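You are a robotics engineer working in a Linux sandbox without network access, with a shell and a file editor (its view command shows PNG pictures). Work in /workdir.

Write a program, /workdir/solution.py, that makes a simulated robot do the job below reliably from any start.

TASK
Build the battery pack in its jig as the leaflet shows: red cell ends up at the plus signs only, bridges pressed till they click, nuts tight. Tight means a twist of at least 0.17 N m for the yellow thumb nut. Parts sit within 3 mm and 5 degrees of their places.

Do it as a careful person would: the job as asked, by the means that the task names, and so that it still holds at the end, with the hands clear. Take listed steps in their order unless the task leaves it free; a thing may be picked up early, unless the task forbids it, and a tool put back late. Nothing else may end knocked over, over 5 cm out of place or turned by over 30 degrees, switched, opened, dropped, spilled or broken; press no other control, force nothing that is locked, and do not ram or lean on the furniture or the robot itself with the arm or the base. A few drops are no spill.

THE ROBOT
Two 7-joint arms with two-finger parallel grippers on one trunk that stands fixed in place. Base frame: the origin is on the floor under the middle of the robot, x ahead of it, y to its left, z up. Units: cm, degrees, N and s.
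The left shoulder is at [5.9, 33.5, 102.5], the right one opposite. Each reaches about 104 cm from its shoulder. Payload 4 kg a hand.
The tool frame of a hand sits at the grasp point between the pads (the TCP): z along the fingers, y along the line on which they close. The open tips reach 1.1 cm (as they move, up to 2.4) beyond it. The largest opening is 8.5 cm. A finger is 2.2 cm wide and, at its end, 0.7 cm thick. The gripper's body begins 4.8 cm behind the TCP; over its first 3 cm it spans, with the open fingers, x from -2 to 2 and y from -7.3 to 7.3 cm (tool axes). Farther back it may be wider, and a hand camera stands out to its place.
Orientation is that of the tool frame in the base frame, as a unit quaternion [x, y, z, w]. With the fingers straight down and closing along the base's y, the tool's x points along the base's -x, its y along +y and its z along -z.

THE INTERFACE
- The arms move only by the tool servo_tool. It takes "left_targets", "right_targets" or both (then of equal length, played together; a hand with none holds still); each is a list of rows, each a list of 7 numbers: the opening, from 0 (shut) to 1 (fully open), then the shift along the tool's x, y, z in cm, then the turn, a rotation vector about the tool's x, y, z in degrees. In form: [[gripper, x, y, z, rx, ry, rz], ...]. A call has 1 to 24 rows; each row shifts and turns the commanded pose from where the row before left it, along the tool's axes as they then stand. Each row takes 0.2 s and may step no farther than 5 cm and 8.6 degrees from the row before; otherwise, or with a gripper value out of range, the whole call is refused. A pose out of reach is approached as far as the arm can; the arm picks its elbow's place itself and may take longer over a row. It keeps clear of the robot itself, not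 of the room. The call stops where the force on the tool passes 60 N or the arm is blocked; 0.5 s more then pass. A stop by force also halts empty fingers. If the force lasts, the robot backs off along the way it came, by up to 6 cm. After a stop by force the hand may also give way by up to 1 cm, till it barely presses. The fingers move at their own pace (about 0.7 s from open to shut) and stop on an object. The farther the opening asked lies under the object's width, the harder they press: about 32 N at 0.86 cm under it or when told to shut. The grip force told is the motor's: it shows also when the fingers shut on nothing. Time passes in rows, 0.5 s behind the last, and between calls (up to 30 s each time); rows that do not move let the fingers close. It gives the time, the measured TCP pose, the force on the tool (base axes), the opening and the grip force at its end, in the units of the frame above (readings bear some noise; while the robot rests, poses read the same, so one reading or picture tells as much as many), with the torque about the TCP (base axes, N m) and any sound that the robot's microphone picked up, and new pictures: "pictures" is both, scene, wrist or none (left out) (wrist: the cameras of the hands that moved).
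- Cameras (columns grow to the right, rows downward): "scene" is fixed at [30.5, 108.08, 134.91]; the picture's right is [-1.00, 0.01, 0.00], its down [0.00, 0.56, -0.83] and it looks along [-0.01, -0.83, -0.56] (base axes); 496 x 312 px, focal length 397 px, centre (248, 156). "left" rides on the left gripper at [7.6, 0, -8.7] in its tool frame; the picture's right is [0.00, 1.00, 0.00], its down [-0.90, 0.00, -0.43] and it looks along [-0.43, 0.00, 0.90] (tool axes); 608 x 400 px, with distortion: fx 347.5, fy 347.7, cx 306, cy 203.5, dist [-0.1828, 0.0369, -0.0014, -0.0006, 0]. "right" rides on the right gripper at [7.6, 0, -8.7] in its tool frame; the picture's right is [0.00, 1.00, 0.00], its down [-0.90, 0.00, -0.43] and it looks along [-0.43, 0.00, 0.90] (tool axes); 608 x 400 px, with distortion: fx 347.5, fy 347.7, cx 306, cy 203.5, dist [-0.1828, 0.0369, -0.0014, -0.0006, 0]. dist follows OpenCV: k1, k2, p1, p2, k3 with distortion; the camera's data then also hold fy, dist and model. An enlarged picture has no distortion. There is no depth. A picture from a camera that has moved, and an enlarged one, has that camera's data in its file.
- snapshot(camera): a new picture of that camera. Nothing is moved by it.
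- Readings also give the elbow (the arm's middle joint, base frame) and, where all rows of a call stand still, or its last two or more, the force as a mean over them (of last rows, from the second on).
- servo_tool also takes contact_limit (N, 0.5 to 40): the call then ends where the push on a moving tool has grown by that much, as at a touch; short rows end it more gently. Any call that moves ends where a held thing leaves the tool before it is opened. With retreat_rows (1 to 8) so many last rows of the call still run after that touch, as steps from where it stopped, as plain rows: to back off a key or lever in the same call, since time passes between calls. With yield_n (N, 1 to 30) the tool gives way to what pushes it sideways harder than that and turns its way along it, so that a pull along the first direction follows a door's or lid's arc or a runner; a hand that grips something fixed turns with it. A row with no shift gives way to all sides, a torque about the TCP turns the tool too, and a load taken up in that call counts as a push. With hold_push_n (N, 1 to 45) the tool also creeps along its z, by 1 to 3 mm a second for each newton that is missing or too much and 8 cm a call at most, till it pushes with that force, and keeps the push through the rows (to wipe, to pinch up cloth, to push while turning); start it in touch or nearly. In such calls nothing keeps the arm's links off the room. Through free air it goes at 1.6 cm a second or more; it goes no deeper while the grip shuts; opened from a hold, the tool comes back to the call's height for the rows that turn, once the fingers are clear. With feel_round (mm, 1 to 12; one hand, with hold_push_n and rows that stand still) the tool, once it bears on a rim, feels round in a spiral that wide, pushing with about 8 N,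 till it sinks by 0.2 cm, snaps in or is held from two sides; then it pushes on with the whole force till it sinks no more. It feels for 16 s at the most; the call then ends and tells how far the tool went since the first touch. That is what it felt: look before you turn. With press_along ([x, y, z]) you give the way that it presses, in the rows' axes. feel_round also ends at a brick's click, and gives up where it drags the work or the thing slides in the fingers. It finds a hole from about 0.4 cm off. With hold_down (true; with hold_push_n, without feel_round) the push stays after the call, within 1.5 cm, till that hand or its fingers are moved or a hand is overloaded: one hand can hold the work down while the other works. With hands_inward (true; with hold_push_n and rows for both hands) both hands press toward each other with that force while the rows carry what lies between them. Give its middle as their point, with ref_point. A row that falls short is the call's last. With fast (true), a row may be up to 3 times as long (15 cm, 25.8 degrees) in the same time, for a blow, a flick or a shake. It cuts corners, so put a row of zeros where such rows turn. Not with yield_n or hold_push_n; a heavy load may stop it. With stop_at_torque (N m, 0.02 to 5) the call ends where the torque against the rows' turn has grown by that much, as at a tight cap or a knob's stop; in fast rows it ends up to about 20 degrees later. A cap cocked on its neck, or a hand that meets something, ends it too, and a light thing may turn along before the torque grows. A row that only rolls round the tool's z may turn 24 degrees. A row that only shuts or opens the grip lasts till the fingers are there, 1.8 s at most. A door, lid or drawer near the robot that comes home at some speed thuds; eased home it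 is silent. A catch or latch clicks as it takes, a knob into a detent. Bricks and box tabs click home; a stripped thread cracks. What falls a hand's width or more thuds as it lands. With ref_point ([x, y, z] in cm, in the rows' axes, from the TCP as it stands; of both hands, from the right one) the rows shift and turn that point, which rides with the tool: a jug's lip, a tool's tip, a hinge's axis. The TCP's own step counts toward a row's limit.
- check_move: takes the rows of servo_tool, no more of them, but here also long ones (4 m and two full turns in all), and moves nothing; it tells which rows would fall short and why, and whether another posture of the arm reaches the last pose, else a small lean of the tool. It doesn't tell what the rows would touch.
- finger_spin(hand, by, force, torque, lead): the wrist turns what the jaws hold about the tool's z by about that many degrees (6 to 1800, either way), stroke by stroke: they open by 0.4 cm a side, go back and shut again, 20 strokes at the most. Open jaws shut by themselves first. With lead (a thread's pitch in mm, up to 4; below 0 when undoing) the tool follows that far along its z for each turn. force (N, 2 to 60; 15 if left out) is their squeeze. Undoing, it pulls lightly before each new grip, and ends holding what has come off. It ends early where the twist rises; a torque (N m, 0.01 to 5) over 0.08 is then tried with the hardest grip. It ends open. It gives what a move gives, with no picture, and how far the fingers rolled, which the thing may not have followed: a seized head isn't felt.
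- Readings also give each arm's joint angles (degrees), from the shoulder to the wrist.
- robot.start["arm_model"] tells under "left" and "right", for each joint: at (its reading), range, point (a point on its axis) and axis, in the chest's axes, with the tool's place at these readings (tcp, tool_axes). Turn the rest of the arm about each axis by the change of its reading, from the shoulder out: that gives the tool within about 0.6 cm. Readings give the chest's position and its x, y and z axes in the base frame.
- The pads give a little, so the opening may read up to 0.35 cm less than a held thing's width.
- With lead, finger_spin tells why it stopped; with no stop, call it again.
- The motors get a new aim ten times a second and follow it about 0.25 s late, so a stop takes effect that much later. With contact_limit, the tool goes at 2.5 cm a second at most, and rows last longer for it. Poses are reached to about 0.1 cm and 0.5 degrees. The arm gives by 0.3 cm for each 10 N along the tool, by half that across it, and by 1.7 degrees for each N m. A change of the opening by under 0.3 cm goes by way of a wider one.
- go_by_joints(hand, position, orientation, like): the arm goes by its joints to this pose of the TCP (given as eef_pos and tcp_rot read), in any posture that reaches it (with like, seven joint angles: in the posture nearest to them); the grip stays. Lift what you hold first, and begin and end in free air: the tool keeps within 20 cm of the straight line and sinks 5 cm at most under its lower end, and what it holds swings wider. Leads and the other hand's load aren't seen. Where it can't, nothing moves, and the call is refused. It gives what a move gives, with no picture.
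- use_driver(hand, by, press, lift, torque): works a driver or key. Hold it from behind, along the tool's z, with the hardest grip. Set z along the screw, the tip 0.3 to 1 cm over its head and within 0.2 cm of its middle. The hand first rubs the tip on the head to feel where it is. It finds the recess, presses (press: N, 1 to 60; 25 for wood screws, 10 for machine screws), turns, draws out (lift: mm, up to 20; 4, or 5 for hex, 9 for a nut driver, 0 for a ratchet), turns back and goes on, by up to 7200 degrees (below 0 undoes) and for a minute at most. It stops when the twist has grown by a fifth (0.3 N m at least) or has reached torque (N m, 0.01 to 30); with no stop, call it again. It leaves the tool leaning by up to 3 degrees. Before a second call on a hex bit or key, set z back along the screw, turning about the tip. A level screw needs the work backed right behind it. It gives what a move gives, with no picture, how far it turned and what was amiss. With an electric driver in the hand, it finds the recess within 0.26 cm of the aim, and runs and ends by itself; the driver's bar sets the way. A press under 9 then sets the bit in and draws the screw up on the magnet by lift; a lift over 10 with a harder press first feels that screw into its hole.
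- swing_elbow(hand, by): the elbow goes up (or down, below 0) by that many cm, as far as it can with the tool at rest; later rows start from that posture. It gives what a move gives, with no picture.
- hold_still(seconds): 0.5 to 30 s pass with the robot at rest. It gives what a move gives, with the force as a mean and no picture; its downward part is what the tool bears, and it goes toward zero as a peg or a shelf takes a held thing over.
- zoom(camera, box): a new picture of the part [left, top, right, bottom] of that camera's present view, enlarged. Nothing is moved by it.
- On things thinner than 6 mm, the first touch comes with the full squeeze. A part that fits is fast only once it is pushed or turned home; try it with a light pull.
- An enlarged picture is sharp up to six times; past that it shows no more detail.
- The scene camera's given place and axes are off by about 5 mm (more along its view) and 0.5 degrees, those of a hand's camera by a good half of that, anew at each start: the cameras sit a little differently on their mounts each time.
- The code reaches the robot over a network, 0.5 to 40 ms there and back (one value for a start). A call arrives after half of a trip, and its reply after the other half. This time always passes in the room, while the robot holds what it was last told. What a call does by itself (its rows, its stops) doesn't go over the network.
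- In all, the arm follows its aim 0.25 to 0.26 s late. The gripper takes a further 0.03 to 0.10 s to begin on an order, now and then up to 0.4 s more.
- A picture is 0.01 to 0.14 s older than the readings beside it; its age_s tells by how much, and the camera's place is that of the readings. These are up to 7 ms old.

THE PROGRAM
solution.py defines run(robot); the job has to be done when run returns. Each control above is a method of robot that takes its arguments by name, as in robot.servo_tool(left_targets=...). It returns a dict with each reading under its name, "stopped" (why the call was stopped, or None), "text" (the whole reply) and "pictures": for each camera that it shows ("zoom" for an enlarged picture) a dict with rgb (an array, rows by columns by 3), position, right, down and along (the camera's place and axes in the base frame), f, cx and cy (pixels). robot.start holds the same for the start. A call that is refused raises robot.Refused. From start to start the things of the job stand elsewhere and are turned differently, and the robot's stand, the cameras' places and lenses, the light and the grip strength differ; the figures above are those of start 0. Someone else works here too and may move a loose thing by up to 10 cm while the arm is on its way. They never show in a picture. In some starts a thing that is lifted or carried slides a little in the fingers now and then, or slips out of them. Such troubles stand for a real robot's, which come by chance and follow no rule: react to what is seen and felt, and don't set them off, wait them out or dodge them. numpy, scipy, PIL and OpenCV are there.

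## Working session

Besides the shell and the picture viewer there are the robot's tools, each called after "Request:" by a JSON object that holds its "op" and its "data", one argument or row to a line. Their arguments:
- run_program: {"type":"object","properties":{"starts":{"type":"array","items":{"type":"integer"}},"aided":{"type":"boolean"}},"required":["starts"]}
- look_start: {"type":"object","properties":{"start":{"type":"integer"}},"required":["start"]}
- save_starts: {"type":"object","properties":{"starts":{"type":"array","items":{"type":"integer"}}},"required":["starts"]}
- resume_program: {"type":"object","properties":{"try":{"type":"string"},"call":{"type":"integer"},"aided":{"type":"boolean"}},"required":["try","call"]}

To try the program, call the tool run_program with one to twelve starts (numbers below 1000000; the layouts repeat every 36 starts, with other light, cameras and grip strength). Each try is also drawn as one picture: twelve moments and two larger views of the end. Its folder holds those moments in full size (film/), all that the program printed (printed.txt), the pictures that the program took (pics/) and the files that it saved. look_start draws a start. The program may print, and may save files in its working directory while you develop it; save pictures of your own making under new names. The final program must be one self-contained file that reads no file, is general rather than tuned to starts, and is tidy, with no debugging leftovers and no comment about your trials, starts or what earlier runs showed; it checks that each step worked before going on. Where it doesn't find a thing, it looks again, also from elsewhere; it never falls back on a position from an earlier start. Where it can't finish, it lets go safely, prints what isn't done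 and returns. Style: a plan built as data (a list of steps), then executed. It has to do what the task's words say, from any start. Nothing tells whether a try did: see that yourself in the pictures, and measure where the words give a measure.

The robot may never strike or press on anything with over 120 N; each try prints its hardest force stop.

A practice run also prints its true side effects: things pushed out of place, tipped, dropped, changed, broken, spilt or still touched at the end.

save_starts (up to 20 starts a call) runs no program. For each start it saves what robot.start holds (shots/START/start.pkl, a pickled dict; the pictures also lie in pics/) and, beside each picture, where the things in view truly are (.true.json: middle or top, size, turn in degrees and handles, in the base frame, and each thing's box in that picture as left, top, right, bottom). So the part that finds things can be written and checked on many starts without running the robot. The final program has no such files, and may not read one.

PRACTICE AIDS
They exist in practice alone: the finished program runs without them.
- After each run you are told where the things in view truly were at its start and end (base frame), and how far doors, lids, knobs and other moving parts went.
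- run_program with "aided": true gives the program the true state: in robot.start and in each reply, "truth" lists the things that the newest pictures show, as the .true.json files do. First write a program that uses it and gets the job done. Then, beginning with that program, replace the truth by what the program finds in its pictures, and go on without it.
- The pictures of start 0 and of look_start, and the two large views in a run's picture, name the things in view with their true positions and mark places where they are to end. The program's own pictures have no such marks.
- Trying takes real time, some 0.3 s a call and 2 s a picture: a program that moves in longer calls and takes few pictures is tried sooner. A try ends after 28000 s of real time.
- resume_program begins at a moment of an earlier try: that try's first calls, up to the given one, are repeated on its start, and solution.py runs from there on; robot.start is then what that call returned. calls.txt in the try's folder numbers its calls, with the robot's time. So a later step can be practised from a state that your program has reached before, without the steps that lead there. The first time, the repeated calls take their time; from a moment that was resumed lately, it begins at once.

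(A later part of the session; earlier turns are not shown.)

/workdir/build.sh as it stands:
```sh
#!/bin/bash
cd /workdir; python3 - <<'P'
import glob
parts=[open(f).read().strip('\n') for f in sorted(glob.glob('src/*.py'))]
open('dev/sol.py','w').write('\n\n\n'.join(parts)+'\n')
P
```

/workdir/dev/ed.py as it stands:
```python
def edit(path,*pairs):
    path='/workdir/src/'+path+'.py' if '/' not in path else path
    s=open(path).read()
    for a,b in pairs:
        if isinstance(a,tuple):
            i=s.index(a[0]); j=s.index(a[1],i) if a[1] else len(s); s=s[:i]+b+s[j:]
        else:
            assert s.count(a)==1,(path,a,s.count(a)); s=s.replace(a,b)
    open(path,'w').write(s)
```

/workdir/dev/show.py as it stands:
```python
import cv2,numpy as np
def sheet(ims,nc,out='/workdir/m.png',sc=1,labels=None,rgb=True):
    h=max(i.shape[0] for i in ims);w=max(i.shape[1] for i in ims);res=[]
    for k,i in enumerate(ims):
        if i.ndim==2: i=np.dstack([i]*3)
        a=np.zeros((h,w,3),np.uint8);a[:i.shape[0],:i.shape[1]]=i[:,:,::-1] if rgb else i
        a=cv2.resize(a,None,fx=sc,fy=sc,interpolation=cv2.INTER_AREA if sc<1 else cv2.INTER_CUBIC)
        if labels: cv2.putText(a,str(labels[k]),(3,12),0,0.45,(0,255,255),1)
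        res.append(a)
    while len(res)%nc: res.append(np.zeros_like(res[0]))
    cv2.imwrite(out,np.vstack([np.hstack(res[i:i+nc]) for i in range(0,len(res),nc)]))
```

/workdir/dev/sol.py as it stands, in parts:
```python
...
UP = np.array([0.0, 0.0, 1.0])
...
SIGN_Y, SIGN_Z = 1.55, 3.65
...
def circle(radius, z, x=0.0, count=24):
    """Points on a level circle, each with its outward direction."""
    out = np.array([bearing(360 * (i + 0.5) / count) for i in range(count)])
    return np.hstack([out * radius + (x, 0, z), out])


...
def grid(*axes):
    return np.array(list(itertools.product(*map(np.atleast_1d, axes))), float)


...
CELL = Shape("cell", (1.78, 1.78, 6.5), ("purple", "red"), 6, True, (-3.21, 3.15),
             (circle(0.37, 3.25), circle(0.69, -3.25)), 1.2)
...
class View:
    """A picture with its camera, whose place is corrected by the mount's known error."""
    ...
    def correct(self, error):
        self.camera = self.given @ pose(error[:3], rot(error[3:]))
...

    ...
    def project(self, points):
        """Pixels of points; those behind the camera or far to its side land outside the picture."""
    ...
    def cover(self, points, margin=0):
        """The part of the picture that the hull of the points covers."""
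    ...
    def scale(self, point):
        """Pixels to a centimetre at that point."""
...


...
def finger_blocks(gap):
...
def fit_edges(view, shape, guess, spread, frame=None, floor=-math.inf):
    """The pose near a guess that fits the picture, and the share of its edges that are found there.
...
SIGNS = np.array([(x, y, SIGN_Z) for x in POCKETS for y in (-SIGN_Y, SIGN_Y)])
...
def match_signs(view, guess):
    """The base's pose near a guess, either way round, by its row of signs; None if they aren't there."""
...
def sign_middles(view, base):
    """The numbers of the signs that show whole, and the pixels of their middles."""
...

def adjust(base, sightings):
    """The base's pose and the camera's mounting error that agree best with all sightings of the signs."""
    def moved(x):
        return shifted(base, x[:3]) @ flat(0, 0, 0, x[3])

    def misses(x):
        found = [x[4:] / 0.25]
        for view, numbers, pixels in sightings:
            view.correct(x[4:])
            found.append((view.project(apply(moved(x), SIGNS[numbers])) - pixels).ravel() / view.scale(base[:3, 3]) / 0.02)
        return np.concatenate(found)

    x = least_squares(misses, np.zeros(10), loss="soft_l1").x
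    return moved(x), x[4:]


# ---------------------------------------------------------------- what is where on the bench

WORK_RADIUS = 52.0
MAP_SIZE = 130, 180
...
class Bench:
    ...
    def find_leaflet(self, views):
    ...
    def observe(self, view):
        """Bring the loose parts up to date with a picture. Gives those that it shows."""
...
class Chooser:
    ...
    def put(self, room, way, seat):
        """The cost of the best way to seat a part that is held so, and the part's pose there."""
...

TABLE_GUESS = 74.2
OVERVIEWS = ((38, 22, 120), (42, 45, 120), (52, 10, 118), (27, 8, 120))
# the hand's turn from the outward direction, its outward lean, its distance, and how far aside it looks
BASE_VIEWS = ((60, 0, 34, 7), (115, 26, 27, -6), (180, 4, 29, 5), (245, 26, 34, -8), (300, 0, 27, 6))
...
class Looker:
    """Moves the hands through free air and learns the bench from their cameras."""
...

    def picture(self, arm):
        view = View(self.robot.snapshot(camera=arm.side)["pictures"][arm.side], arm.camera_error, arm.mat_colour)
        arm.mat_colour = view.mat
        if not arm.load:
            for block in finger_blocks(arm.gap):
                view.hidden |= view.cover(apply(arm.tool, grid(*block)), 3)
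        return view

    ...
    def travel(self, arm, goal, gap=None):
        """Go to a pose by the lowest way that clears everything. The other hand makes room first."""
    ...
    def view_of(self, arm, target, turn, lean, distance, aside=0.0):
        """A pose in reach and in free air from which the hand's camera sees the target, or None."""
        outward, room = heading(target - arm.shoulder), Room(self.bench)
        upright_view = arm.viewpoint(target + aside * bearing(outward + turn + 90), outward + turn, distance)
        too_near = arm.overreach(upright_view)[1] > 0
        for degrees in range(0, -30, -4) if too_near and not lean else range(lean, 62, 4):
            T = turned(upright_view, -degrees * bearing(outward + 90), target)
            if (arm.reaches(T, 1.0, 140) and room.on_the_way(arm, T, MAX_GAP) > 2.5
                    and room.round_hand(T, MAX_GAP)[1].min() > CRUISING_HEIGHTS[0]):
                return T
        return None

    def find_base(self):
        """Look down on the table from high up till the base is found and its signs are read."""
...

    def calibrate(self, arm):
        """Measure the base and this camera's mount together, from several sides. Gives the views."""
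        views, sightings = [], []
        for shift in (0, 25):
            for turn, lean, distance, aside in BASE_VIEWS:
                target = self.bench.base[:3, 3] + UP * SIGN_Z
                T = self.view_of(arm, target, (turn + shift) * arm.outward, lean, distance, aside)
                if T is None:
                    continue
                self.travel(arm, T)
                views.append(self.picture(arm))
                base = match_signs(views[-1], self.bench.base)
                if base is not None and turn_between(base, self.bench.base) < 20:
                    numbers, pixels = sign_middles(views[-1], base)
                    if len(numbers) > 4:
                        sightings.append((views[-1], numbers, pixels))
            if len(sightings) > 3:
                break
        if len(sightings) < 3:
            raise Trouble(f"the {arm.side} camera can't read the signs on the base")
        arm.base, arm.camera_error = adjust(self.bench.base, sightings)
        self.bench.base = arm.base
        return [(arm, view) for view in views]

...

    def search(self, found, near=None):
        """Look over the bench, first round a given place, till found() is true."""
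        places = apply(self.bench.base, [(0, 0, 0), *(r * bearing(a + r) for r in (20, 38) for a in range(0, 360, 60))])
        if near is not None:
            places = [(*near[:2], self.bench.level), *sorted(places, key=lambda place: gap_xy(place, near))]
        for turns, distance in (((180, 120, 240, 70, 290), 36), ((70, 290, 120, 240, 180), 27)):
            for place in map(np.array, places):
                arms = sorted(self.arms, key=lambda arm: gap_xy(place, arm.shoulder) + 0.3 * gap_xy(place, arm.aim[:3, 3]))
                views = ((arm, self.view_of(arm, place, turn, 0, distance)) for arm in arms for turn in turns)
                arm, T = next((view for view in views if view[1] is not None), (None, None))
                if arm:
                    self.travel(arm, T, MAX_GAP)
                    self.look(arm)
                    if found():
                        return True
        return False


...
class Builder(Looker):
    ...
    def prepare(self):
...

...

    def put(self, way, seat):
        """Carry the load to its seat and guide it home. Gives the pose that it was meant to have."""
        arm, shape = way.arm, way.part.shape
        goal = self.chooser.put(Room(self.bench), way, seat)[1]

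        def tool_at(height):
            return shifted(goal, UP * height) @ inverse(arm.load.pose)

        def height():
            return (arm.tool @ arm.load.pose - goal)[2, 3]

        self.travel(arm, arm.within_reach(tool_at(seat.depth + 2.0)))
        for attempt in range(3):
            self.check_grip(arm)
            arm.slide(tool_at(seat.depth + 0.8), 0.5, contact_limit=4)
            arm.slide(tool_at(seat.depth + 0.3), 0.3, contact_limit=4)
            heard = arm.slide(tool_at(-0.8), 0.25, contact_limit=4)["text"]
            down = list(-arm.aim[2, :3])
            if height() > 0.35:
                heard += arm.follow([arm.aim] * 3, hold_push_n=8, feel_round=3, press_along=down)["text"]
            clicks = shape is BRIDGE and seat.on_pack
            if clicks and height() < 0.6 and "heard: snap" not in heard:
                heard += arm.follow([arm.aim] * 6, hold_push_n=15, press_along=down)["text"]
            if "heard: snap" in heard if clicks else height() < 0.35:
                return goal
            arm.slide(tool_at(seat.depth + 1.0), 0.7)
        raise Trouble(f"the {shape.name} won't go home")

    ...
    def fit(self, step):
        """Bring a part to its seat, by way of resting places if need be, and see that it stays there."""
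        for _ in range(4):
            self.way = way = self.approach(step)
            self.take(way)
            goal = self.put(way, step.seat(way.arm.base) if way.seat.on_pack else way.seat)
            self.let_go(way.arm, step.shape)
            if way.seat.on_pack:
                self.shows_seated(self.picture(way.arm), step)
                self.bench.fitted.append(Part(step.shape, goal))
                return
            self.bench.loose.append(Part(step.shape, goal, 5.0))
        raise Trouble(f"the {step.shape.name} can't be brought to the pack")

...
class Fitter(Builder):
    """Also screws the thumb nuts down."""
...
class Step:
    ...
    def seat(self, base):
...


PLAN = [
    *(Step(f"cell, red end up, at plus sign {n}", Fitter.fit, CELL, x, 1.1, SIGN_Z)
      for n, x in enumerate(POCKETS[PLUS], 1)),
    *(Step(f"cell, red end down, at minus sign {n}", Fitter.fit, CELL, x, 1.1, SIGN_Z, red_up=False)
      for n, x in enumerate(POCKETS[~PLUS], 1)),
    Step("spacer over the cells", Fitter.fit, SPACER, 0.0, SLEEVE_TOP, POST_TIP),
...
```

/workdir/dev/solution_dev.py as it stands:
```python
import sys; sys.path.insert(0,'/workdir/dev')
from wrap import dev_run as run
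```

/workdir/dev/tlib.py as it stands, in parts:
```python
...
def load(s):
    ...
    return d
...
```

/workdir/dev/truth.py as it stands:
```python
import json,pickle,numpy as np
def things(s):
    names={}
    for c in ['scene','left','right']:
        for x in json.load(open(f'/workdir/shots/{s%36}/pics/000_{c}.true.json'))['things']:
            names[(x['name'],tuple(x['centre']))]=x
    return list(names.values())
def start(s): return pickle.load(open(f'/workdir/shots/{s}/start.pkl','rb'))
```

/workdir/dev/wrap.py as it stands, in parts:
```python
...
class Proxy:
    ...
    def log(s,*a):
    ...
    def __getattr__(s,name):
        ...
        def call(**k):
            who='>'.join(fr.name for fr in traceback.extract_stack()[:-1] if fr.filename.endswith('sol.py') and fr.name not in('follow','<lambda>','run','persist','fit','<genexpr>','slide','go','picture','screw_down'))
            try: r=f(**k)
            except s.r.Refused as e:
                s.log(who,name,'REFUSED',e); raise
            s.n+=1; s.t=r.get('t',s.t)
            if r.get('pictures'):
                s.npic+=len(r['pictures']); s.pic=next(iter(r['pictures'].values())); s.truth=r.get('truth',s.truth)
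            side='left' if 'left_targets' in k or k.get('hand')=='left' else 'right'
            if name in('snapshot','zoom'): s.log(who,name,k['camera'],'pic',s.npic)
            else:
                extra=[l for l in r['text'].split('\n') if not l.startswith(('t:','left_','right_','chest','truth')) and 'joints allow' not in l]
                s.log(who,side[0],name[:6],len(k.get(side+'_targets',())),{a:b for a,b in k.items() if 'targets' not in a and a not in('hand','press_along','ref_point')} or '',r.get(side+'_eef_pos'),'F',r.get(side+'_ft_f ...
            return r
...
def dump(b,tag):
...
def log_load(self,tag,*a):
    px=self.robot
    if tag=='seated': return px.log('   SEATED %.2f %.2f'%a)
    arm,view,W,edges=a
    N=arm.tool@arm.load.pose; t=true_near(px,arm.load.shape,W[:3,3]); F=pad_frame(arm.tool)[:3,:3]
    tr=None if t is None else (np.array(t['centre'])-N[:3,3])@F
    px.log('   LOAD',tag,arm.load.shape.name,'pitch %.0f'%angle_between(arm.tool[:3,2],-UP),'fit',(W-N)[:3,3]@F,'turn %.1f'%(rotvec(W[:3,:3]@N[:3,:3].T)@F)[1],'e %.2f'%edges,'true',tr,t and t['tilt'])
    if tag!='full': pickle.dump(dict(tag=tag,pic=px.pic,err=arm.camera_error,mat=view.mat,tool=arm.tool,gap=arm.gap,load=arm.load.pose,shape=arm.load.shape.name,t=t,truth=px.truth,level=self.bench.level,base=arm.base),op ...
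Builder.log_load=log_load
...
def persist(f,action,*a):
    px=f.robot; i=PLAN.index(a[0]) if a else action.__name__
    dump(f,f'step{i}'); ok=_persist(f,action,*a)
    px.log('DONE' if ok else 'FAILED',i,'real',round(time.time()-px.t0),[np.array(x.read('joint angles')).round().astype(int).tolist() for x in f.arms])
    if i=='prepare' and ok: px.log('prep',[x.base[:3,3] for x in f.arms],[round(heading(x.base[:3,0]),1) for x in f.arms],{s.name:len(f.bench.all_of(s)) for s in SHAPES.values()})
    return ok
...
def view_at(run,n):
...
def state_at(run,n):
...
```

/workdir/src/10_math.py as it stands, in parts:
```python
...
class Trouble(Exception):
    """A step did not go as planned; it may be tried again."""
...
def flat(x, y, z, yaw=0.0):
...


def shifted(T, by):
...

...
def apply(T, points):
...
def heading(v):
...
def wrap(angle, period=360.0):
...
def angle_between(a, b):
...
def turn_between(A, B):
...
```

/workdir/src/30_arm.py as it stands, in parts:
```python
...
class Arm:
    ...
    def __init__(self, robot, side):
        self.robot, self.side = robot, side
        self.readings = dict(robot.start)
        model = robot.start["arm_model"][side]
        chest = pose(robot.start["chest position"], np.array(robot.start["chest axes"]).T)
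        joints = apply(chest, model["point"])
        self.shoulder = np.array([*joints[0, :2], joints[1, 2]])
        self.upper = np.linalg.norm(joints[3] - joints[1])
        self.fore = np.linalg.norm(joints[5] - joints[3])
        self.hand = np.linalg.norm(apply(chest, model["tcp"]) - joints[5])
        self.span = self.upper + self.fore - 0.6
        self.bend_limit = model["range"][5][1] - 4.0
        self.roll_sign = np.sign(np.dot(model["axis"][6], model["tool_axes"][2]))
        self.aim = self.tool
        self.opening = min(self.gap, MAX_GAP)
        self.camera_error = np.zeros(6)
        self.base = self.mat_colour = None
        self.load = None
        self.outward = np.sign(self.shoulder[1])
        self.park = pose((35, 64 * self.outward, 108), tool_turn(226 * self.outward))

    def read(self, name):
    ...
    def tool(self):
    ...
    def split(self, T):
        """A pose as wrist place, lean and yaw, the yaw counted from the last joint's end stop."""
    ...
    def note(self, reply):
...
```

View /workdir/m.png

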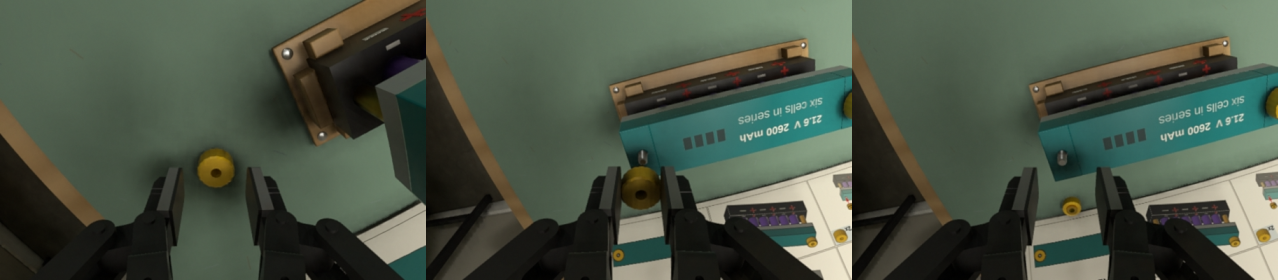

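```bash
cd /workdir; cat > dev/cal.py <<'E'
import sys; sys.path.insert(0,'/workdir/dev')
from wrap import *
import re
def cal_views(run):
    out={'left':[],'right':[]}
    for l in open(f'/workdir/runs/{run}/log.txt'):
        m=re.match(r'\[(\d+) .*calibrate.* snapshot (\w+)',l)
        if m: out[m[2]].append(int(m[1]))
    return out
def true_base(run):
    t=[x for x in TR.things(int(run.split('start')[1])) if x['name']=='pack base'][0]
    return t
def sightings(run,side,base):
    S=[]
    for n in cal_views(run)[side]:
        d=pickle.load(open(f'/workdir/runs/{run}/pic_{n:03d}.pkl','rb')); d['err']=np.zeros(6); v=View(d['pic'],d['err'],d['mat'])
        for b in finger_blocks(d['gap']): v.hidden|=v.cover(apply(d['tool'],grid(*b)),3)
        m=match_signs(v,base)
        if m is None or turn_between(m,base)>20: continue
        nums,px=sign_middles(v,m)
        if len(nums)>4: S.append((v,nums,px)); v.n=n; v.tool=d['tool']
    return S
if __name__=='__main__':
  for run in sys.argv[1:]:
    b=state_at(run,60)
    for a in b.arms:
        S=sightings(run,a.side,b.bench.base); base,err=adjust(b.bench.base,S)
        print(run,a.side,base[:3,3],err)
        for v,nums,px in S:
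            v.correct(err); r=(v.project(apply(base,SIGNS[nums]))-px)
            print('  ',v.n,len(nums),'mean',r.mean(0),'rms %.2f'%np.sqrt((r**2).sum(1).mean()),'sd %.2f'%np.sqrt(r.var(0).sum()),'at',px.mean(0).round(),'lean %.0f'%angle_between(v.tool[:3,2],-UP),'age',)
E
python3 dev/cal.py 018_start52 018_start50 017_start0; python3 - <<'E'
import pickle
for s in (52,50,46,41):
    d=pickle.load(open(sorted(__import__('glob').glob(f'/workdir/runs/018_start{s}/pic_*.pkl'))[5],'rb'))
    print({k:v for k,v in d['pic'].items() if k not in('rgb','right','down','along')})
E
```

```text
018_start52 right [61.52 -2.8  73.87] [-0.43  0.11  0.46 -0.01  0.39  0.29]
   22 12 mean [ 0.36 -0.02] rms 0.44 sd 0.26 at [238. 202.] lean 4 age
   24 12 mean [-0.08  0.12] rms 0.20 sd 0.14 at [383. 202.] lean 26 age
   26 12 mean [-0.07  0.23] rms 0.40 sd 0.32 at [250. 197.] lean 4 age
   28 12 mean [-0.12 -0.05] rms 0.21 sd 0.17 at [389. 200.] lean 26 age
   30 12 mean [-0.01  0.08] rms 0.97 sd 0.97 at [233. 196.] lean 0 age
018_start52 left [61.45 -2.78 74.44] [-0.23  0.38 -0.48  0.09  0.77 -0.93]
   10 12 mean [-0.05  0.14] rms 0.20 sd 0.13 at [233. 203.] lean 0 age
   12 12 mean [0.01 0.21] rms 0.30 sd 0.22 at [375. 205.] lean 26 age
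   14 12 mean [ 0.44 -0.22] rms 0.52 sd 0.19 at [238. 197.] lean 4 age
   16 12 mean [ 0.06 -0.3 ] rms 0.46 sd 0.34 at [381. 197.] lean 26 age
   18 12 mean [-0.98 -0.02] rms 0.99 sd 0.14 at [232. 194.] lean 4 age
018_start50 right [ 57.98 -13.38  74.1 ] [ 0.06 -0.34 -0.34 -0.61 -0.13  0.  ]
   22 12 mean [-0.24  0.03] rms 0.27 sd 0.14 at [237. 203.] lean 0 age
   24 12 mean [ 0.03 -0.19] rms 0.27 sd 0.19 at [377. 202.] lean 26 age
   26 12 mean [ 0.22 -0.15] rms 0.32 sd 0.18 at [247. 201.] lean 4 age
   28 12 mean [0.04 0.15] rms 0.22 sd 0.16 at [389. 201.] lean 26 age
   30 10 mean [-0.07  0.21] rms 0.40 sd 0.34 at [230. 199.] lean 0 age
018_start50 left [ 57.92 -13.36  74.54] [ 0.13  0.59  0.47  0.75  0.47 -0.48]
   10 12 mean [0.14 0.02] rms 0.38 sd 0.35 at [233. 199.] lean 0 age
   12 12 mean [-0.07  0.29] rms 0.52 sd 0.43 at [383. 206.] lean 26 age
   14 12 mean [ 0.21 -0.3 ] rms 0.46 sd 0.28 at [237. 206.] lean 12 age
   16 12 mean [-0.1 -0.1] rms 0.23 sd 0.18 at [377. 203.] lean 26 age
   18 10 mean [-0.17  0.53] rms 0.65 sd 0.34 at [216. 194.] lean 8 age
017_start0 right [45.51 31.56 74.21] [-0.2   0.03 -0.01 -0.21  0.35  0.18]
   26 12 mean [ 0.05 -0.04] rms 0.15 sd 0.13 at [235. 202.] lean 16 age
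   28 12 mean [ 0.04 -0.03] rms 0.16 sd 0.15 at [381. 201.] lean 26 age
   30 12 mean [0.01 0.13] rms 0.16 sd 0.09 at [244. 200.] lean 16 age
   32 12 mean [-0.02  0.02] rms 0.10 sd 0.09 at [389. 202.] lean 26 age
   34 11 mean [-0.09 -0.08] rms 0.16 sd 0.10 at [234. 195.] lean 0 age
017_start0 left [45.49 31.51 74.21] [ 0.05 -0.02  0.02 -0.03 -0.11  0.12]
   11 12 mean [-0.06 -0.04] rms 0.11 sd 0.08 at [237. 201.] lean 7 age
   13 12 mean [-0.   -0.02] rms 0.10 sd 0.10 at [245. 202.] lean 4 age
   15 11 mean [-0.07 -0.01] rms 0.12 sd 0.10 at [235. 197.] lean 0 age
   18 12 mean [-0.05  0.32] rms 1.02 sd 0.97 at [234. 203.] lean 8 age
   20 12 mean [0.03 0.01] rms 0.11 sd 0.10 at [245. 202.] lean 4 age
   22 11 mean [ 0.08 -0.02] rms 0.12 sd 0.09 at [236. 197.] lean 0 age
{'position': array([ 67.25, -13.35, 104.75]), 'f': 347.5, 'cx': 306.0, 'cy': 203.5, 'fy': 347.7, 'dist': array([-0.1828,  0.0369, -0.0014, -0.0006,  0.    ]), 'model': 'radial', 'age_s': 0.135}
{'position': array([ 59.91, -22.28, 106.02]), 'f': 347.5, 'cx': 306.0, 'cy': 203.5, 'fy': 347.7, 'dist': array([-0.1828,  0.0369, -0.0014, -0.0006,  0.    ]), 'model': 'radial', 'age_s': 0.11}
{'position': array([ 45.05,  44.83, 102.23]), 'f': 347.5, 'cx': 306.0, 'cy': 203.5, 'fy': 347.7, 'dist': array([-0.1828,  0.0369, -0.0014, -0.0006,  0.    ]), 'model': 'radial', 'age_s': 0.028}
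{'position': array([ 67.91, -14.43, 105.99]), 'f': 347.5, 'cx': 306.0, 'cy': 203.5, 'fy': 347.7, 'dist': array([-0.1828,  0.0369, -0.0014, -0.0006,  0.    ]), 'model': 'radial', 'age_s': 0.027}
```

```bash
cd /workdir; cat > solution.py <<'E'
import sys; sys.path.insert(0,'/workdir/dev')
from wrap import *
import wrap as W
def run(robot):
    px=Proxy(robot); f=Fitter(px); out=[]
    old=Looker.picture
    def picture(self,arm):
        for wait in (0,0.5,1.0):
            if wait: arm.note(px.hold_still(seconds=wait))
            if wait<1: 
                r=px.snapshot(camera=arm.side); p=r['pictures'][arm.side]
            else:
                v=old(self,arm); p=px.pic
            out.append(dict(side=arm.side,wait=wait,pic=p,tool=arm.tool,gap=arm.gap,n=px.n,truth=px.truth,q=arm.read('joint angles')))
        return v
    Looker.picture=picture
    f.prepare(); dump(f,'x')
    pickle.dump(out,open('exp.pkl','wb'))
    print([(a.base[:3,3],heading(a.base[:3,0])) for a in f.arms])
E
```

```text
(no output)
```

Request:
{"op": "run_program", "data": {
  "starts": [52,50,46],
  "aided": true
}}

```text
start 52: the program ran to its end; ended at 82 s after 82 calls; force stops 0; side effects: none; picture: runs/019_start52/film.png
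truly, at the start (base frame, cm): purple cell middle [59.9, 22.4, 77.4], turned -172.0 degrees; purple cell middle [68.2, 22.3, 77.8], turned -135.0 degrees; purple cell middle [58.1, 4.2, 77.4], turned 46.0 degrees; purple cell middle [64.3, 18.3, 77.8], turned -135.0 degrees; purple cell middle [62.5, 5.9, 77.4], turned -109.0 degrees; purple cell middle [62.3, 16.3, 77.8], turned -135.0 degrees; cell spacer middle [35.0, -1.1, 74.7], turned -143.0 degrees; pack hood middle [46.2, -5.2, 75.1], turned -156.0 degrees; link bridge middle [71.5, 10.2, 74.9], turned -25.0 degrees; link bridge middle [78.9, 2.1, 74.9], turned 70.0 degrees; link bridge middle [81.8, 19.3, 74.7], turned 35.0 degrees; yellow thumb nut middle [65.1, -7.2, 74.9], turned 103.0 degrees; yellow thumb nut middle [55.4, -17.9, 74.9], turned -3.0 degrees; pack base middle [61.5, -2.8, 79.9], turned -135.0 degrees
truly, at the end (base frame, cm): purple cell middle [59.9, 22.4, 77.4], turned -172.0 degrees; purple cell middle [68.2, 22.3, 77.8], turned -135.0 degrees; purple cell middle [58.1, 4.2, 77.4], turned 46.0 degrees; purple cell middle [64.3, 18.3, 77.8], turned -135.0 degrees; purple cell middle [62.5, 5.9, 77.4], turned -109.0 degrees; purple cell middle [62.3, 16.3, 77.8], turned -135.0 degrees; cell spacer middle [35.0, -1.1, 74.7], turned -143.0 degrees; pack hood middle [46.2, -5.2, 75.1], turned -156.0 degrees; link bridge middle [71.5, 10.2, 74.9], turned -25.0 degrees; link bridge middle [78.9, 2.1, 74.9], turned 70.0 degrees; link bridge middle [81.8, 19.3, 74.7], turned 35.0 degrees; yellow thumb nut middle [65.1, -7.2, 74.9], turned 103.0 degrees; yellow thumb nut middle [55.4, -17.9, 74.9], turned -3.0 degrees; pack base middle [61.5, -2.8, 79.9], turned -135.0 degrees; leaflet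 middle [80.7, -21.6, 87.5], turned -133.0 degrees
[(array([61.47, -2.84, 74.21]), -135.00274545331078), (array([61.48, -2.8 , 74.16]), -135.1323852606956)]

start 50: the program ran to its end; ended at 84 s after 82 calls; force stops 0; side effects: none; picture: runs/019_start50/film.png
truly, at the start (base frame, cm): purple cell middle [51.5, 10.3, 77.4], turned -3.0 degrees; purple cell middle [64.7, 11.7, 77.8], turned -135.0 degrees; purple cell middle [44.6, -6.2, 77.4], turned 24.0 degrees; purple cell middle [60.7, 7.7, 77.8], turned -135.0 degrees; purple cell middle [49.4, 3.7, 77.4], turned 12.0 degrees; purple cell middle [58.8, 5.7, 77.8], turned -135.0 degrees; cell spacer middle [33.1, -12.5, 74.7], turned 56.0 degrees; pack hood middle [42.0, -18.9, 75.1], turned -128.0 degrees; link bridge middle [70.4, 4.0, 74.9], turned -169.0 degrees; link bridge middle [64.2, 2.8, 74.9], turned -48.0 degrees; link bridge middle [73.5, -2.7, 74.9], turned 95.0 degrees; yellow thumb nut middle [47.2, -26.1, 74.9], turned 52.0 degrees; yellow thumb nut middle [50.2, -29.1, 74.9], turned -140.0 degrees; pack base middle [58.0, -13.4, 79.9], turned -135.0 degrees; leaflet middle [77.0, -27.4, 87.5], turned -135.0 degrees
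truly, at the end (base frame, cm): purple cell middle [51.5, 10.3, 77.4], turned -3.0 degrees; purple cell middle [64.7, 11.7, 77.8], turned -135.0 degrees; purple cell middle [44.6, -6.2, 77.4], turned 24.0 degrees; purple cell middle [60.7, 7.7, 77.8], turned -135.0 degrees; purple cell middle [49.4, 3.7, 77.4], turned 12.0 degrees; purple cell middle [58.8, 5.7, 77.8], turned -135.0 degrees; cell spacer middle [33.1, -12.5, 74.7], turned 56.0 degrees; pack hood middle [42.0, -18.9, 75.1], turned -128.0 degrees; link bridge middle [70.4, 4.0, 74.9], turned -169.0 degrees; link bridge middle [64.2, 2.8, 74.9], turned -48.0 degrees; link bridge middle [73.5, -2.7, 74.9], turned 95.0 degrees; yellow thumb nut middle [47.2, -26.1, 74.9], turned 52.0 degrees; yellow thumb nut middle [50.2, -29.1, 74.9], turned -140.0 degrees; pack base middle [58.0, -13.4, 79.9], turned -135.0 degrees; leaflet middle [77.0, -27.4, 87.5], turned -135.0 degrees
[(array([ 57.97, -13.36,  74.2 ]), -135.0163683205697), (array([ 57.97, -13.42,  74.36]), -134.90374829234415)]

start 46: the program ran to its end; ended at 106 s after 90 calls; force stops 0; side effects: none; picture: runs/019_start46/film.png
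truly, at the start (base frame, cm): purple cell middle [39.9, 57.1, 77.4], turned 15.0 degrees; purple cell middle [32.5, 54.0, 77.8], turned -90.0 degrees; purple cell middle [38.2, 41.6, 77.4], turned 43.0 degrees; purple cell middle [32.5, 48.4, 77.8], turned -90.0 degrees; purple cell middle [26.5, 43.1, 77.4], turned 6.0 degrees; purple cell middle [32.5, 45.6, 77.8], turned -90.0 degrees; cell spacer middle [28.1, 17.8, 74.7], turned -90.0 degrees; pack hood middle [35.5, 24.5, 75.1], turned 81.0 degrees; link bridge middle [54.0, 39.0, 74.9], turned 44.0 degrees; link bridge middle [58.5, 54.9, 74.9], turned 21.0 degrees; link bridge middle [51.8, 45.6, 74.9], turned -119.0 degrees; yellow thumb nut middle [35.1, 6.2, 74.9], turned 24.0 degrees; yellow thumb nut middle [52.3, 16.7, 74.9], turned -128.0 degrees; pack base middle [45.5, 31.5, 79.9], turned -90.0 degrees; leaflet middle [70.7, 28.7, 87.5], turned -83.0 degrees
truly, at the end (base frame, cm): purple cell middle [39.9, 57.1, 77.4], turned 15.0 degrees; purple cell middle [32.5, 54.0, 77.8], turned -90.0 degrees; purple cell middle [38.2, 41.6, 77.4], turned 43.0 degrees; purple cell middle [32.5, 48.4, 77.8], turned -90.0 degrees; purple cell middle [26.5, 43.1, 77.4], turned 6.0 degrees; purple cell middle [32.5, 45.6, 77.8], turned -90.0 degrees; cell spacer middle [28.1, 17.8, 74.7], turned -90.0 degrees; pack hood middle [35.5, 24.5, 75.1], turned 81.0 degrees; link bridge middle [54.0, 39.0, 74.9], turned 44.0 degrees; link bridge middle [58.5, 54.9, 74.9], turned 21.0 degrees; link bridge middle [51.8, 45.6, 74.9], turned -119.0 degrees; yellow thumb nut middle [35.1, 6.2, 74.9], turned 24.0 degrees; yellow thumb nut middle [52.3, 16.7, 74.9], turned -128.0 degrees; pack base middle [45.5,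 31.5, 79.9], turned -90.0 degrees; leaflet middle [70.7, 28.7, 87.5], turned -83.0 degrees
truly, parts that move: brown return box left back ear turns from 90 (shut) to 0 (open) degrees: 0 at the start, 0 to 0 on the way, 0 at the end; brown return box left side turns from 90 (shut) to 0 (open) degrees: 0 at the start, 0 to 0 on the way, 0 at the end; brown return box left front ear turns from 90 (shut) to 0 (open) degrees: -0 at the start, -0 to -0 on the way, -0 at the end
[(array([45.52, 31.5 , 74.22]), -89.94492264870313), (array([45.45, 31.49, 73.88]), -90.68296782308987)]
```

```bash
cd /workdir; cat > /tmp/a.py <<'E'
import sys; sys.path.insert(0,'/workdir/dev')
from wrap import *
for run in ('019_start52','019_start50','019_start46'):
    out=pickle.load(open(f'/workdir/runs/{run}/exp.pkl','rb')); b=state_at(run,1000); base=b.bench.base
    for a in b.arms:
        for w in (0,0.5,1.0):
            S=[]
            for d in out[9:]:
                if d['side']!=a.side or d['wait']!=w: continue
                v=View(d['pic'])
                for bl in finger_blocks(d['gap']): v.hidden|=v.cover(apply(d['tool'],grid(*bl)),3)
                m=match_signs(v,base)
                if m is None: continue
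                nums,px=sign_middles(v,m)
                if len(nums)>4: S.append((v,nums,px))
            B,err=adjust(base,S); rs=[]
            for v,nums,px in S: v.correct(err); r=v.project(apply(B,SIGNS[nums]))-px; rs.append(np.sqrt((r**2).sum(1).mean()))
            print(run[9:],a.side[0],w,B[:3,3],'%.2f'%heading(B[:3,0]),err,np.array(rs))
    mv=np.array([[np.linalg.norm((out[i+k]['tool']-out[i+k+1]['tool'])[:3,3]) for k in (0,1)]+[turn_between(out[i+k]['tool'],out[i+k+1]['tool']) for k in (0,1)]+[out[i+k]['pic']['age_s'] for k in range(3)] for i in range(0,len(out),3)])
    print(mv.mean(0),mv.max(0))
E
python3 /tmp/a.py
```

```text
52 r 0 [61.49 -2.81 73.91] -135.71 [-0.23  0.2   0.36  0.06  0.09  0.49] [0.3  0.29 0.4  0.46 1.1 ]
52 r 0.5 [61.47 -2.84 74.21] -134.98 [-0.13  0.21  0.06 -0.09 -0.05 -0.14] [0.14 0.21 0.12 0.1  1.05]
52 r 1.0 [61.47 -2.84 74.21] -135.00 [-0.11  0.21  0.06 -0.09 -0.1  -0.12] [0.13 0.21 0.15 0.1  1.09]
52 l 0 [61.45 -2.77 74.28] -135.02 [ 0.14  0.17 -0.21 -0.22  0.07 -0.11] [0.11 0.14 0.28 0.15 0.17]
52 l 0.5 [61.48 -2.8  74.14] -135.13 [ 0.32  0.04 -0.03 -0.39 -0.24 -0.05] [0.17 0.16 0.21 0.19 0.27]
52 l 1.0 [61.48 -2.8  74.16] -135.13 [ 0.32  0.06 -0.06 -0.36 -0.24 -0.05] [0.15 0.16 0.19 0.16 0.26]
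[0.05 0.01 0.13 0.01 0.13 0.12 0.13] [0.11 0.02 0.28 0.11 0.14 0.14 0.14]
50 r 0 [ 58.   -13.37  74.02] -134.90 [-0.11 -0.04 -0.37 -0.05  0.21  0.19] [0.24 0.36 0.29 0.24 0.69]
50 r 0.5 [ 57.96 -13.37  74.22] -135.01 [ 0.02 -0.1  -0.43 -0.27 -0.03  0.26] [0.14 0.09 0.11 0.11 0.14]
50 r 1.0 [ 57.97 -13.36  74.2 ] -135.02 [-0.01 -0.09 -0.43 -0.25  0.01  0.27] [0.14 0.1  0.13 0.11 0.14]
50 l 0 [ 57.91 -13.39  74.55] -134.91 [-0.01  0.42  0.45  0.42  0.77  0.12] [0.31 0.3  0.93 0.16 1.23]
50 l 0.5 [ 57.96 -13.42  74.36] -134.92 [ 0.18  0.04  0.65 -0.2   0.43  0.05] [0.13 0.1  0.24 0.11 0.24]
50 l 1.0 [ 57.97 -13.42  74.36] -134.90 [ 0.18  0.04  0.65 -0.2   0.45  0.05] [0.12 0.11 0.27 0.1  0.22]
[0.05 0.01 0.15 0.   0.12 0.12 0.12] [0.08 0.01 0.23 0.   0.13 0.13 0.13]
46 r 0 [45.52 31.51 74.22] -90.06 [-0.15  0.36  0.32  0.09 -0.06  0.16] [0.08 0.2  0.17 0.1  0.13]
46 r 0.5 [45.52 31.5  74.22] -89.96 [-0.17  0.3   0.31 -0.03 -0.03  0.05] [0.09 0.17 0.15 0.12 0.13]
46 r 1.0 [45.52 31.5  74.22] -89.95 [-0.17  0.3   0.31 -0.03 -0.02  0.04] [0.07 0.15 0.09 0.12 0.13]
46 l 0 [45.45 31.49 73.77] -90.89 [ 0.02 -0.19  0.51  0.1  -0.47  0.58] [0.11 0.13 0.1  1.41 0.13 0.11]
46 l 0.5 [45.45 31.49 73.87] -90.72 [-0.   -0.18  0.42  0.06 -0.44  0.43] [0.09 0.13 0.13 1.46 0.16 0.14]
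46 l 1.0 [45.45 31.49 73.88] -90.68 [-0.02 -0.18  0.4   0.06 -0.4   0.4 ] [0.1  0.15 0.1  1.46 0.17 0.15]
[0.04 0.01 0.16 0.02 0.04 0.04 0.03] [0.08 0.02 0.4  0.11 0.05 0.05 0.05]
```

```bash
cd /workdir; cat > /tmp/a.py <<'E'
import sys; sys.path.insert(0,'/workdir/dev')
from wrap import *
from show import sheet
ims=[]
for run,side,k in (('019_start52','right',4),('019_start46','left',3)):
    out=pickle.load(open(f'/workdir/runs/{run}/exp.pkl','rb')); b=state_at(run,1000); base=b.bench.base
    S=[]
    for d in out[9:]:
        if d['side']!=side or d['wait']!=0.5: continue
        v=View(d['pic'])
        for bl in finger_blocks(d['gap']): v.hidden|=v.cover(apply(d['tool'],grid(*bl)),3)
        m=match_signs(v,base)
        if m is None: continue
        nums,px=sign_middles(v,m)
        if len(nums)>4: S.append((v,nums,px)); print(side,'yaw %.0f lean %.0f'%(heading(d['tool'][:3,0]),angle_between(d['tool'][:3,2],-UP)),d['q'])
    B,err=adjust(base,S[:k]+S[k+1:]); print(B[:3,3],heading(B[:3,0]),err)
    v,nums,px=S[k]; v.correct(err); q=v.project(apply(B,SIGNS[nums])); print((q-px).T)
    c=px.mean(0); im=cv2.resize(cv2.getRectSubPix(v.rgb,(200,200),tuple(c)),None,fx=3,fy=3,interpolation=cv2.INTER_CUBIC)
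    for p in px: cv2.circle(im,tuple(np.rint((p-c+100)*3-0.5).astype(int)),1,(0,255,0),-1)
    ims.append(im)
sheet(ims,2,sc=0.8)
E
python3 /tmp/a.py
```

```text
right yaw 148 lean 4 [24.4, 54.1, -45.5, 40.3, 37.1, 91.4, 96.5]
right yaw 96 lean 26 [17.8, 28.1, -26.8, 110.1, 44.3, 24.1, 16.9]
right yaw 29 lean 4 [18.2, 54.5, -20.2, 38.6, 16.7, 84.8, -1.9]
right yaw -39 lean 26 [18.7, 28.0, -9.9, 81.0, 5.3, 45.3, -66.0]
right yaw -91 lean 0 [30.9, 38.9, 5.3, 71.2, -3.2, 70.0, -116.8]
[61.46 -2.83 74.19] -135.00766521068428 [-0.21  0.19  0.06 -0.12  0.08 -0.1 ]
[[ 0.45  0.37  0.57  0.46  0.48  0.54  0.57  0.45  0.56  0.65 -1.61  0.66]
 [ 0.1   0.12  0.12  0.11  0.09  0.1   0.18  0.22  0.08  0.11  3.1   0.08]]
left yaw -122 lean 8 [7.4, 11.0, 2.2, 101.7, -1.2, 75.1, 117.2]
left yaw -1 lean 4 [25.4, 19.9, 22.6, 101.2, -8.7, 56.8, 1.7]
left yaw 118 lean 0 [29.3, 29.6, 53.8, 100.8, -26.5, 62.9, -84.7]
left yaw -97 lean 8 [15.3, 14.3, 5.9, 98.0, -2.6, 75.8, 88.3]
left yaw 23 lean 4 [26.3, 22.4, 29.8, 98.5, -13.1, 58.8, -15.4]
left yaw 143 lean 0 [34.0, 28.1, 61.5, 106.2, -28.1, 62.2, -105.2]
[45.45 31.49 73.94] -90.6419939791562 [-0.03 -0.13  0.34  0.12 -0.38  0.39]
[[ 0.08  0.2   0.09  0.04  0.01  0.07  0.09  0.05 -0.09  0.08  0.09 -0.77]
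 [ 0.12  0.09  0.06  0.12  0.08 -0.03  0.24  0.25  0.12  0.    0.17  5.07]]
```

View /workdir/m.png

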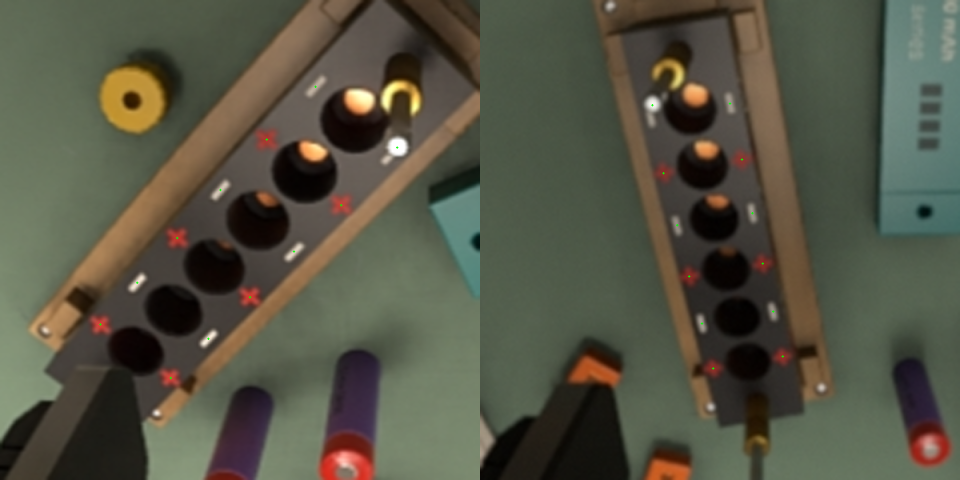

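```bash
cd /workdir; cp dev/solution_dev.py solution.py; cat > /tmp/e.py <<'E'
import sys; sys.path.insert(0,'/workdir/dev')
from ed import edit
edit('42_base',(("def adjust(",None),'''def adjust(base, sightings):
    """The base's pose and each camera's mounting error that agree best with all their sightings of the signs."""
    def moved(x):
        return shifted(base, x[:3]) @ flat(0, 0, 0, x[3])

    def misses(x):
        found = [x[4:] / 0.25]
        for error, camera in zip(x[4:].reshape(-1, 6), sightings):
            for view, numbers, pixels in camera:
                view.correct(error)
                miss = view.project(apply(moved(x), SIGNS[numbers])) - pixels
                found.append(miss.ravel() / view.scale(base[:3, 3]) / 0.02)
        return np.concatenate(found)

    x = np.zeros(4 + 6 * len(sightings))
    for loss in ("soft_l1", "cauchy"):
        x = least_squares(misses, x, loss=loss).x
    return moved(x), x[4:].reshape(-1, 6)
'''))
edit('30_arm',("self.base = self.mat_colour = None","self.mat_colour = None"))
edit('70_looking',
("""    def picture(self, arm):
""","""    def picture(self, arm):
        arm.note(self.robot.hold_still(seconds=SETTLING_TIME))
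"""),
("TABLE_GUESS = 74.2\n","TABLE_GUESS, SETTLING_TIME = 74.2, 0.5\n"),
("""        for degrees in range(0, -30, -4) if too_near and not lean else range(lean, 62, 4):
""","""        for degrees in range(0, -30, -4) if too_near and not lean else (*range(lean, 62, 4), -lean, -0.7 * lean):
"""),
(("    def calibrate(","    def search("),'''    def read_signs(self, arm):
        """Look at the base from several sides. Gives the views, and what they show of its signs."""
        views, sightings = [], []
        for shift in (0, 25):
            for turn, lean, distance, aside in BASE_VIEWS:
                target = self.bench.base[:3, 3] + UP * SIGN_Z
                T = self.view_of(arm, target, (turn + shift) * arm.outward, lean, distance, aside)
                if T is None:
                    continue
                self.travel(arm, T)
                views.append(self.picture(arm))
                base = match_signs(views[-1], self.bench.base)
                if base is not None and turn_between(base, self.bench.base) < 20:
                    numbers, pixels = sign_middles(views[-1], base)
                    if len(numbers) > 4:
                        sightings.append((views[-1], numbers, pixels))
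            if len(sightings) > 3:
                break
        if len(sightings) < 3:
            raise Trouble(f"the {arm.side} camera can't read the signs on the base")
        return [(arm, view) for view in views], sightings

    def survey(self):
        """Measure the base together with the cameras' mounts, then find the leaflet and the loose parts."""
        views, sightings = self.find_base(), []
        for arm in reversed(self.arms):
            more, signs = self.read_signs(arm)
            views, sightings = more + views, [signs, *sightings]
        self.bench.base, errors = adjust(self.bench.base, sightings)
        for arm, error in zip(self.arms, errors):
            arm.camera_error = error
        for arm, view in views:
            view.correct(arm.camera_error)
        self.bench.find_leaflet([view for _, view in views])
        for _, view in views:
            self.bench.observe(view)

'''))
edit('80_building',("step.seat(way.arm.base) if way.seat.on_pack else way.seat","way.seat"),("def put(self, way, seat):","def put(self, way, seat):"))
edit('/workdir/dev/wrap.py',("level=self.bench.level,base=arm.base","level=self.bench.level,base=self.bench.base"),
("[x.base[:3,3] for x in f.arms],[round(heading(x.base[:3,0]),1) for x in f.arms]","f.bench.base[:3,3],round(heading(f.bench.base[:3,0]),2),[x.camera_error for x in f.arms]"),
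("            if name in('snapshot','zoom')","            if name=='hold_still' and k['seconds']<1: pass\n            elif name in('snapshot','zoom')"))
E
python3 /tmp/e.py; ./build.sh; grep -n '\.base\b' src/*.py | grep -v 'bench.base\|self.base'; cat > /tmp/a.py <<'E'
import sys; sys.path.insert(0,'/workdir/dev')
from wrap import *
for run in ('019_start52','019_start50','019_start46'):
    out=pickle.load(open(f'/workdir/runs/{run}/exp.pkl','rb')); b=state_at(run,1000); base=shifted(b.bench.base,(0.4,-0.3,0.3))@flat(0,0,0,1)
    SS=[]
    for a in b.arms:
            S=[]
            for d in out[9:]:
                if d['side']!=a.side or d['wait']!=0.5: continue
                v=View(d['pic'])
                for bl in finger_blocks(d['gap']): v.hidden|=v.cover(apply(d['tool'],grid(*bl)),3)
                m=match_signs(v,base)
                if m is None: continue
                nums,px=sign_middles(v,m)
                if len(nums)>4: S.append((v,nums,px))
            SS.append(S)
    t=time.time(); B,err=adjust(base,SS); print(run,B[:3,3],heading(B[:3,0]),*err,time.time()-t)
# seat check by edges
import re
res={}
for run in sorted(glob.glob('/workdir/runs/018_*')):
    run=os.path.basename(run); L=open(f'/workdir/runs/{run}/log.txt').read().split('\n'); b=state_at(run,60)
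    for i,l in enumerate(L):
        if 'SEATED' in l:
            n=int(l[1:].split()[0]); k=int(L[i+1].split()[3]); st=PLAN[k]; v,d=view_at(run,n); T=st.seat(b.bench.base).pose
            def sc(T,sh,floor): 
                W,e=fit_edges(v,sh,T,(0.3,0.3,0.3,0,0,0 if sh.round else 3),floor=floor); return e,np.linalg.norm((W-T)[:3,3])
            e=sc(T,st.shape,b.bench.level+(SIGN_Z+0.3 if st.shape is CELL else 0))
            res.setdefault((st.shape.name,st.red_up,1),[]).append((*e,float(l.split()[3])))
            nx=PLAN[k+1] if st.action is Fitter.fit and k+1<len(PLAN) else None
            if nx and nx.action is Fitter.fit:
                res.setdefault((nx.shape.name,nx.red_up,0),[]).append((*sc(nx.seat(b.bench.base).pose,nx.shape,b.bench.level+(SIGN_Z+0.3 if nx.shape is CELL else 0)),0))
for k in sorted(res): a=np.array(res[k]); print(k,len(a),'e',np.percentile(a[:,0],(0,10,50,90,100)),'off',np.percentile(a[:,1],(50,100)),'col',np.percentile(a[:,2],(0,10,50)))
E
python3 /tmp/a.py
```

```text
019_start52 [61.49 -2.82 74.12] -135.0010804567448 [-0.24  0.17  0.15 -0.09  0.14 -0.14] [ 0.3   0.01  0.01 -0.42 -0.2  -0.07] 0.22373294830322266
019_start50 [ 57.94 -13.4   74.42] -134.92864448081792 [ 0.33  0.06 -0.63 -0.11 -0.58  0.1 ] [ 0.17  0.09  0.61 -0.16  0.47  0.07] 0.2302112579345703
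019_start46 [45.49 31.48 74.29] -89.95767594747815 [-0.19  0.32  0.24 -0.04  0.    0.07] [ 0.06  0.06  0.06  0.35 -0.52 -0.4 ] 0.23228693008422852
('bridge', True, 0) 36 e [0.19 0.22 0.33 0.38 0.44] off [0.29 0.47] col [0. 0. 0.]
('bridge', True, 1) 35 e [0.79 0.86 0.95 1.   1.  ] off [0.18 0.54] col [0.9 1.  1. ]
('cell', False, 0) 36 e [0.22 0.25 0.37 0.51 0.59] off [0.33 0.5 ] col [0. 0. 0.]
('cell', False, 1) 36 e [0.82 0.89 0.96 0.98 1.  ] off [0.21 0.43] col [0.8 1.  1. ]
('cell', True, 0) 24 e [0.   0.   0.34 0.45 0.57] off [0.2  0.41] col [0. 0. 0.]
('cell', True, 1) 36 e [0.8  0.86 0.97 1.   1.  ] off [0.17 0.3 ] col [0.5 0.8 1. ]
('hood', True, 0) 11 e [0.38 0.4  0.52 0.77 0.88] off [0.28 0.47] col [0. 0. 0.]
('hood', True, 1) 11 e [0.78 0.79 0.83 0.9  0.91] off [0.23 0.37] col [0.91 0.95 0.99]
('nut', True, 0) 11 e [0.14 0.22 0.52 0.56 0.59] off [0.21 0.46] col [0. 0. 0.]
('nut', True, 1) 22 e [0.27 0.88 0.93 0.95 1.  ] off [0.19 0.39] col [0.   0.73 1.  ]
('spacer', True, 0) 12 e [0.5  0.51 0.56 0.6  0.64] off [0.34 0.54] col [0. 0. 0.]
('spacer', True, 1) 12 e [0.85 0.89 0.91 0.93 0.93] off [0.15 0.35] col [0.33 0.4  0.55]
```

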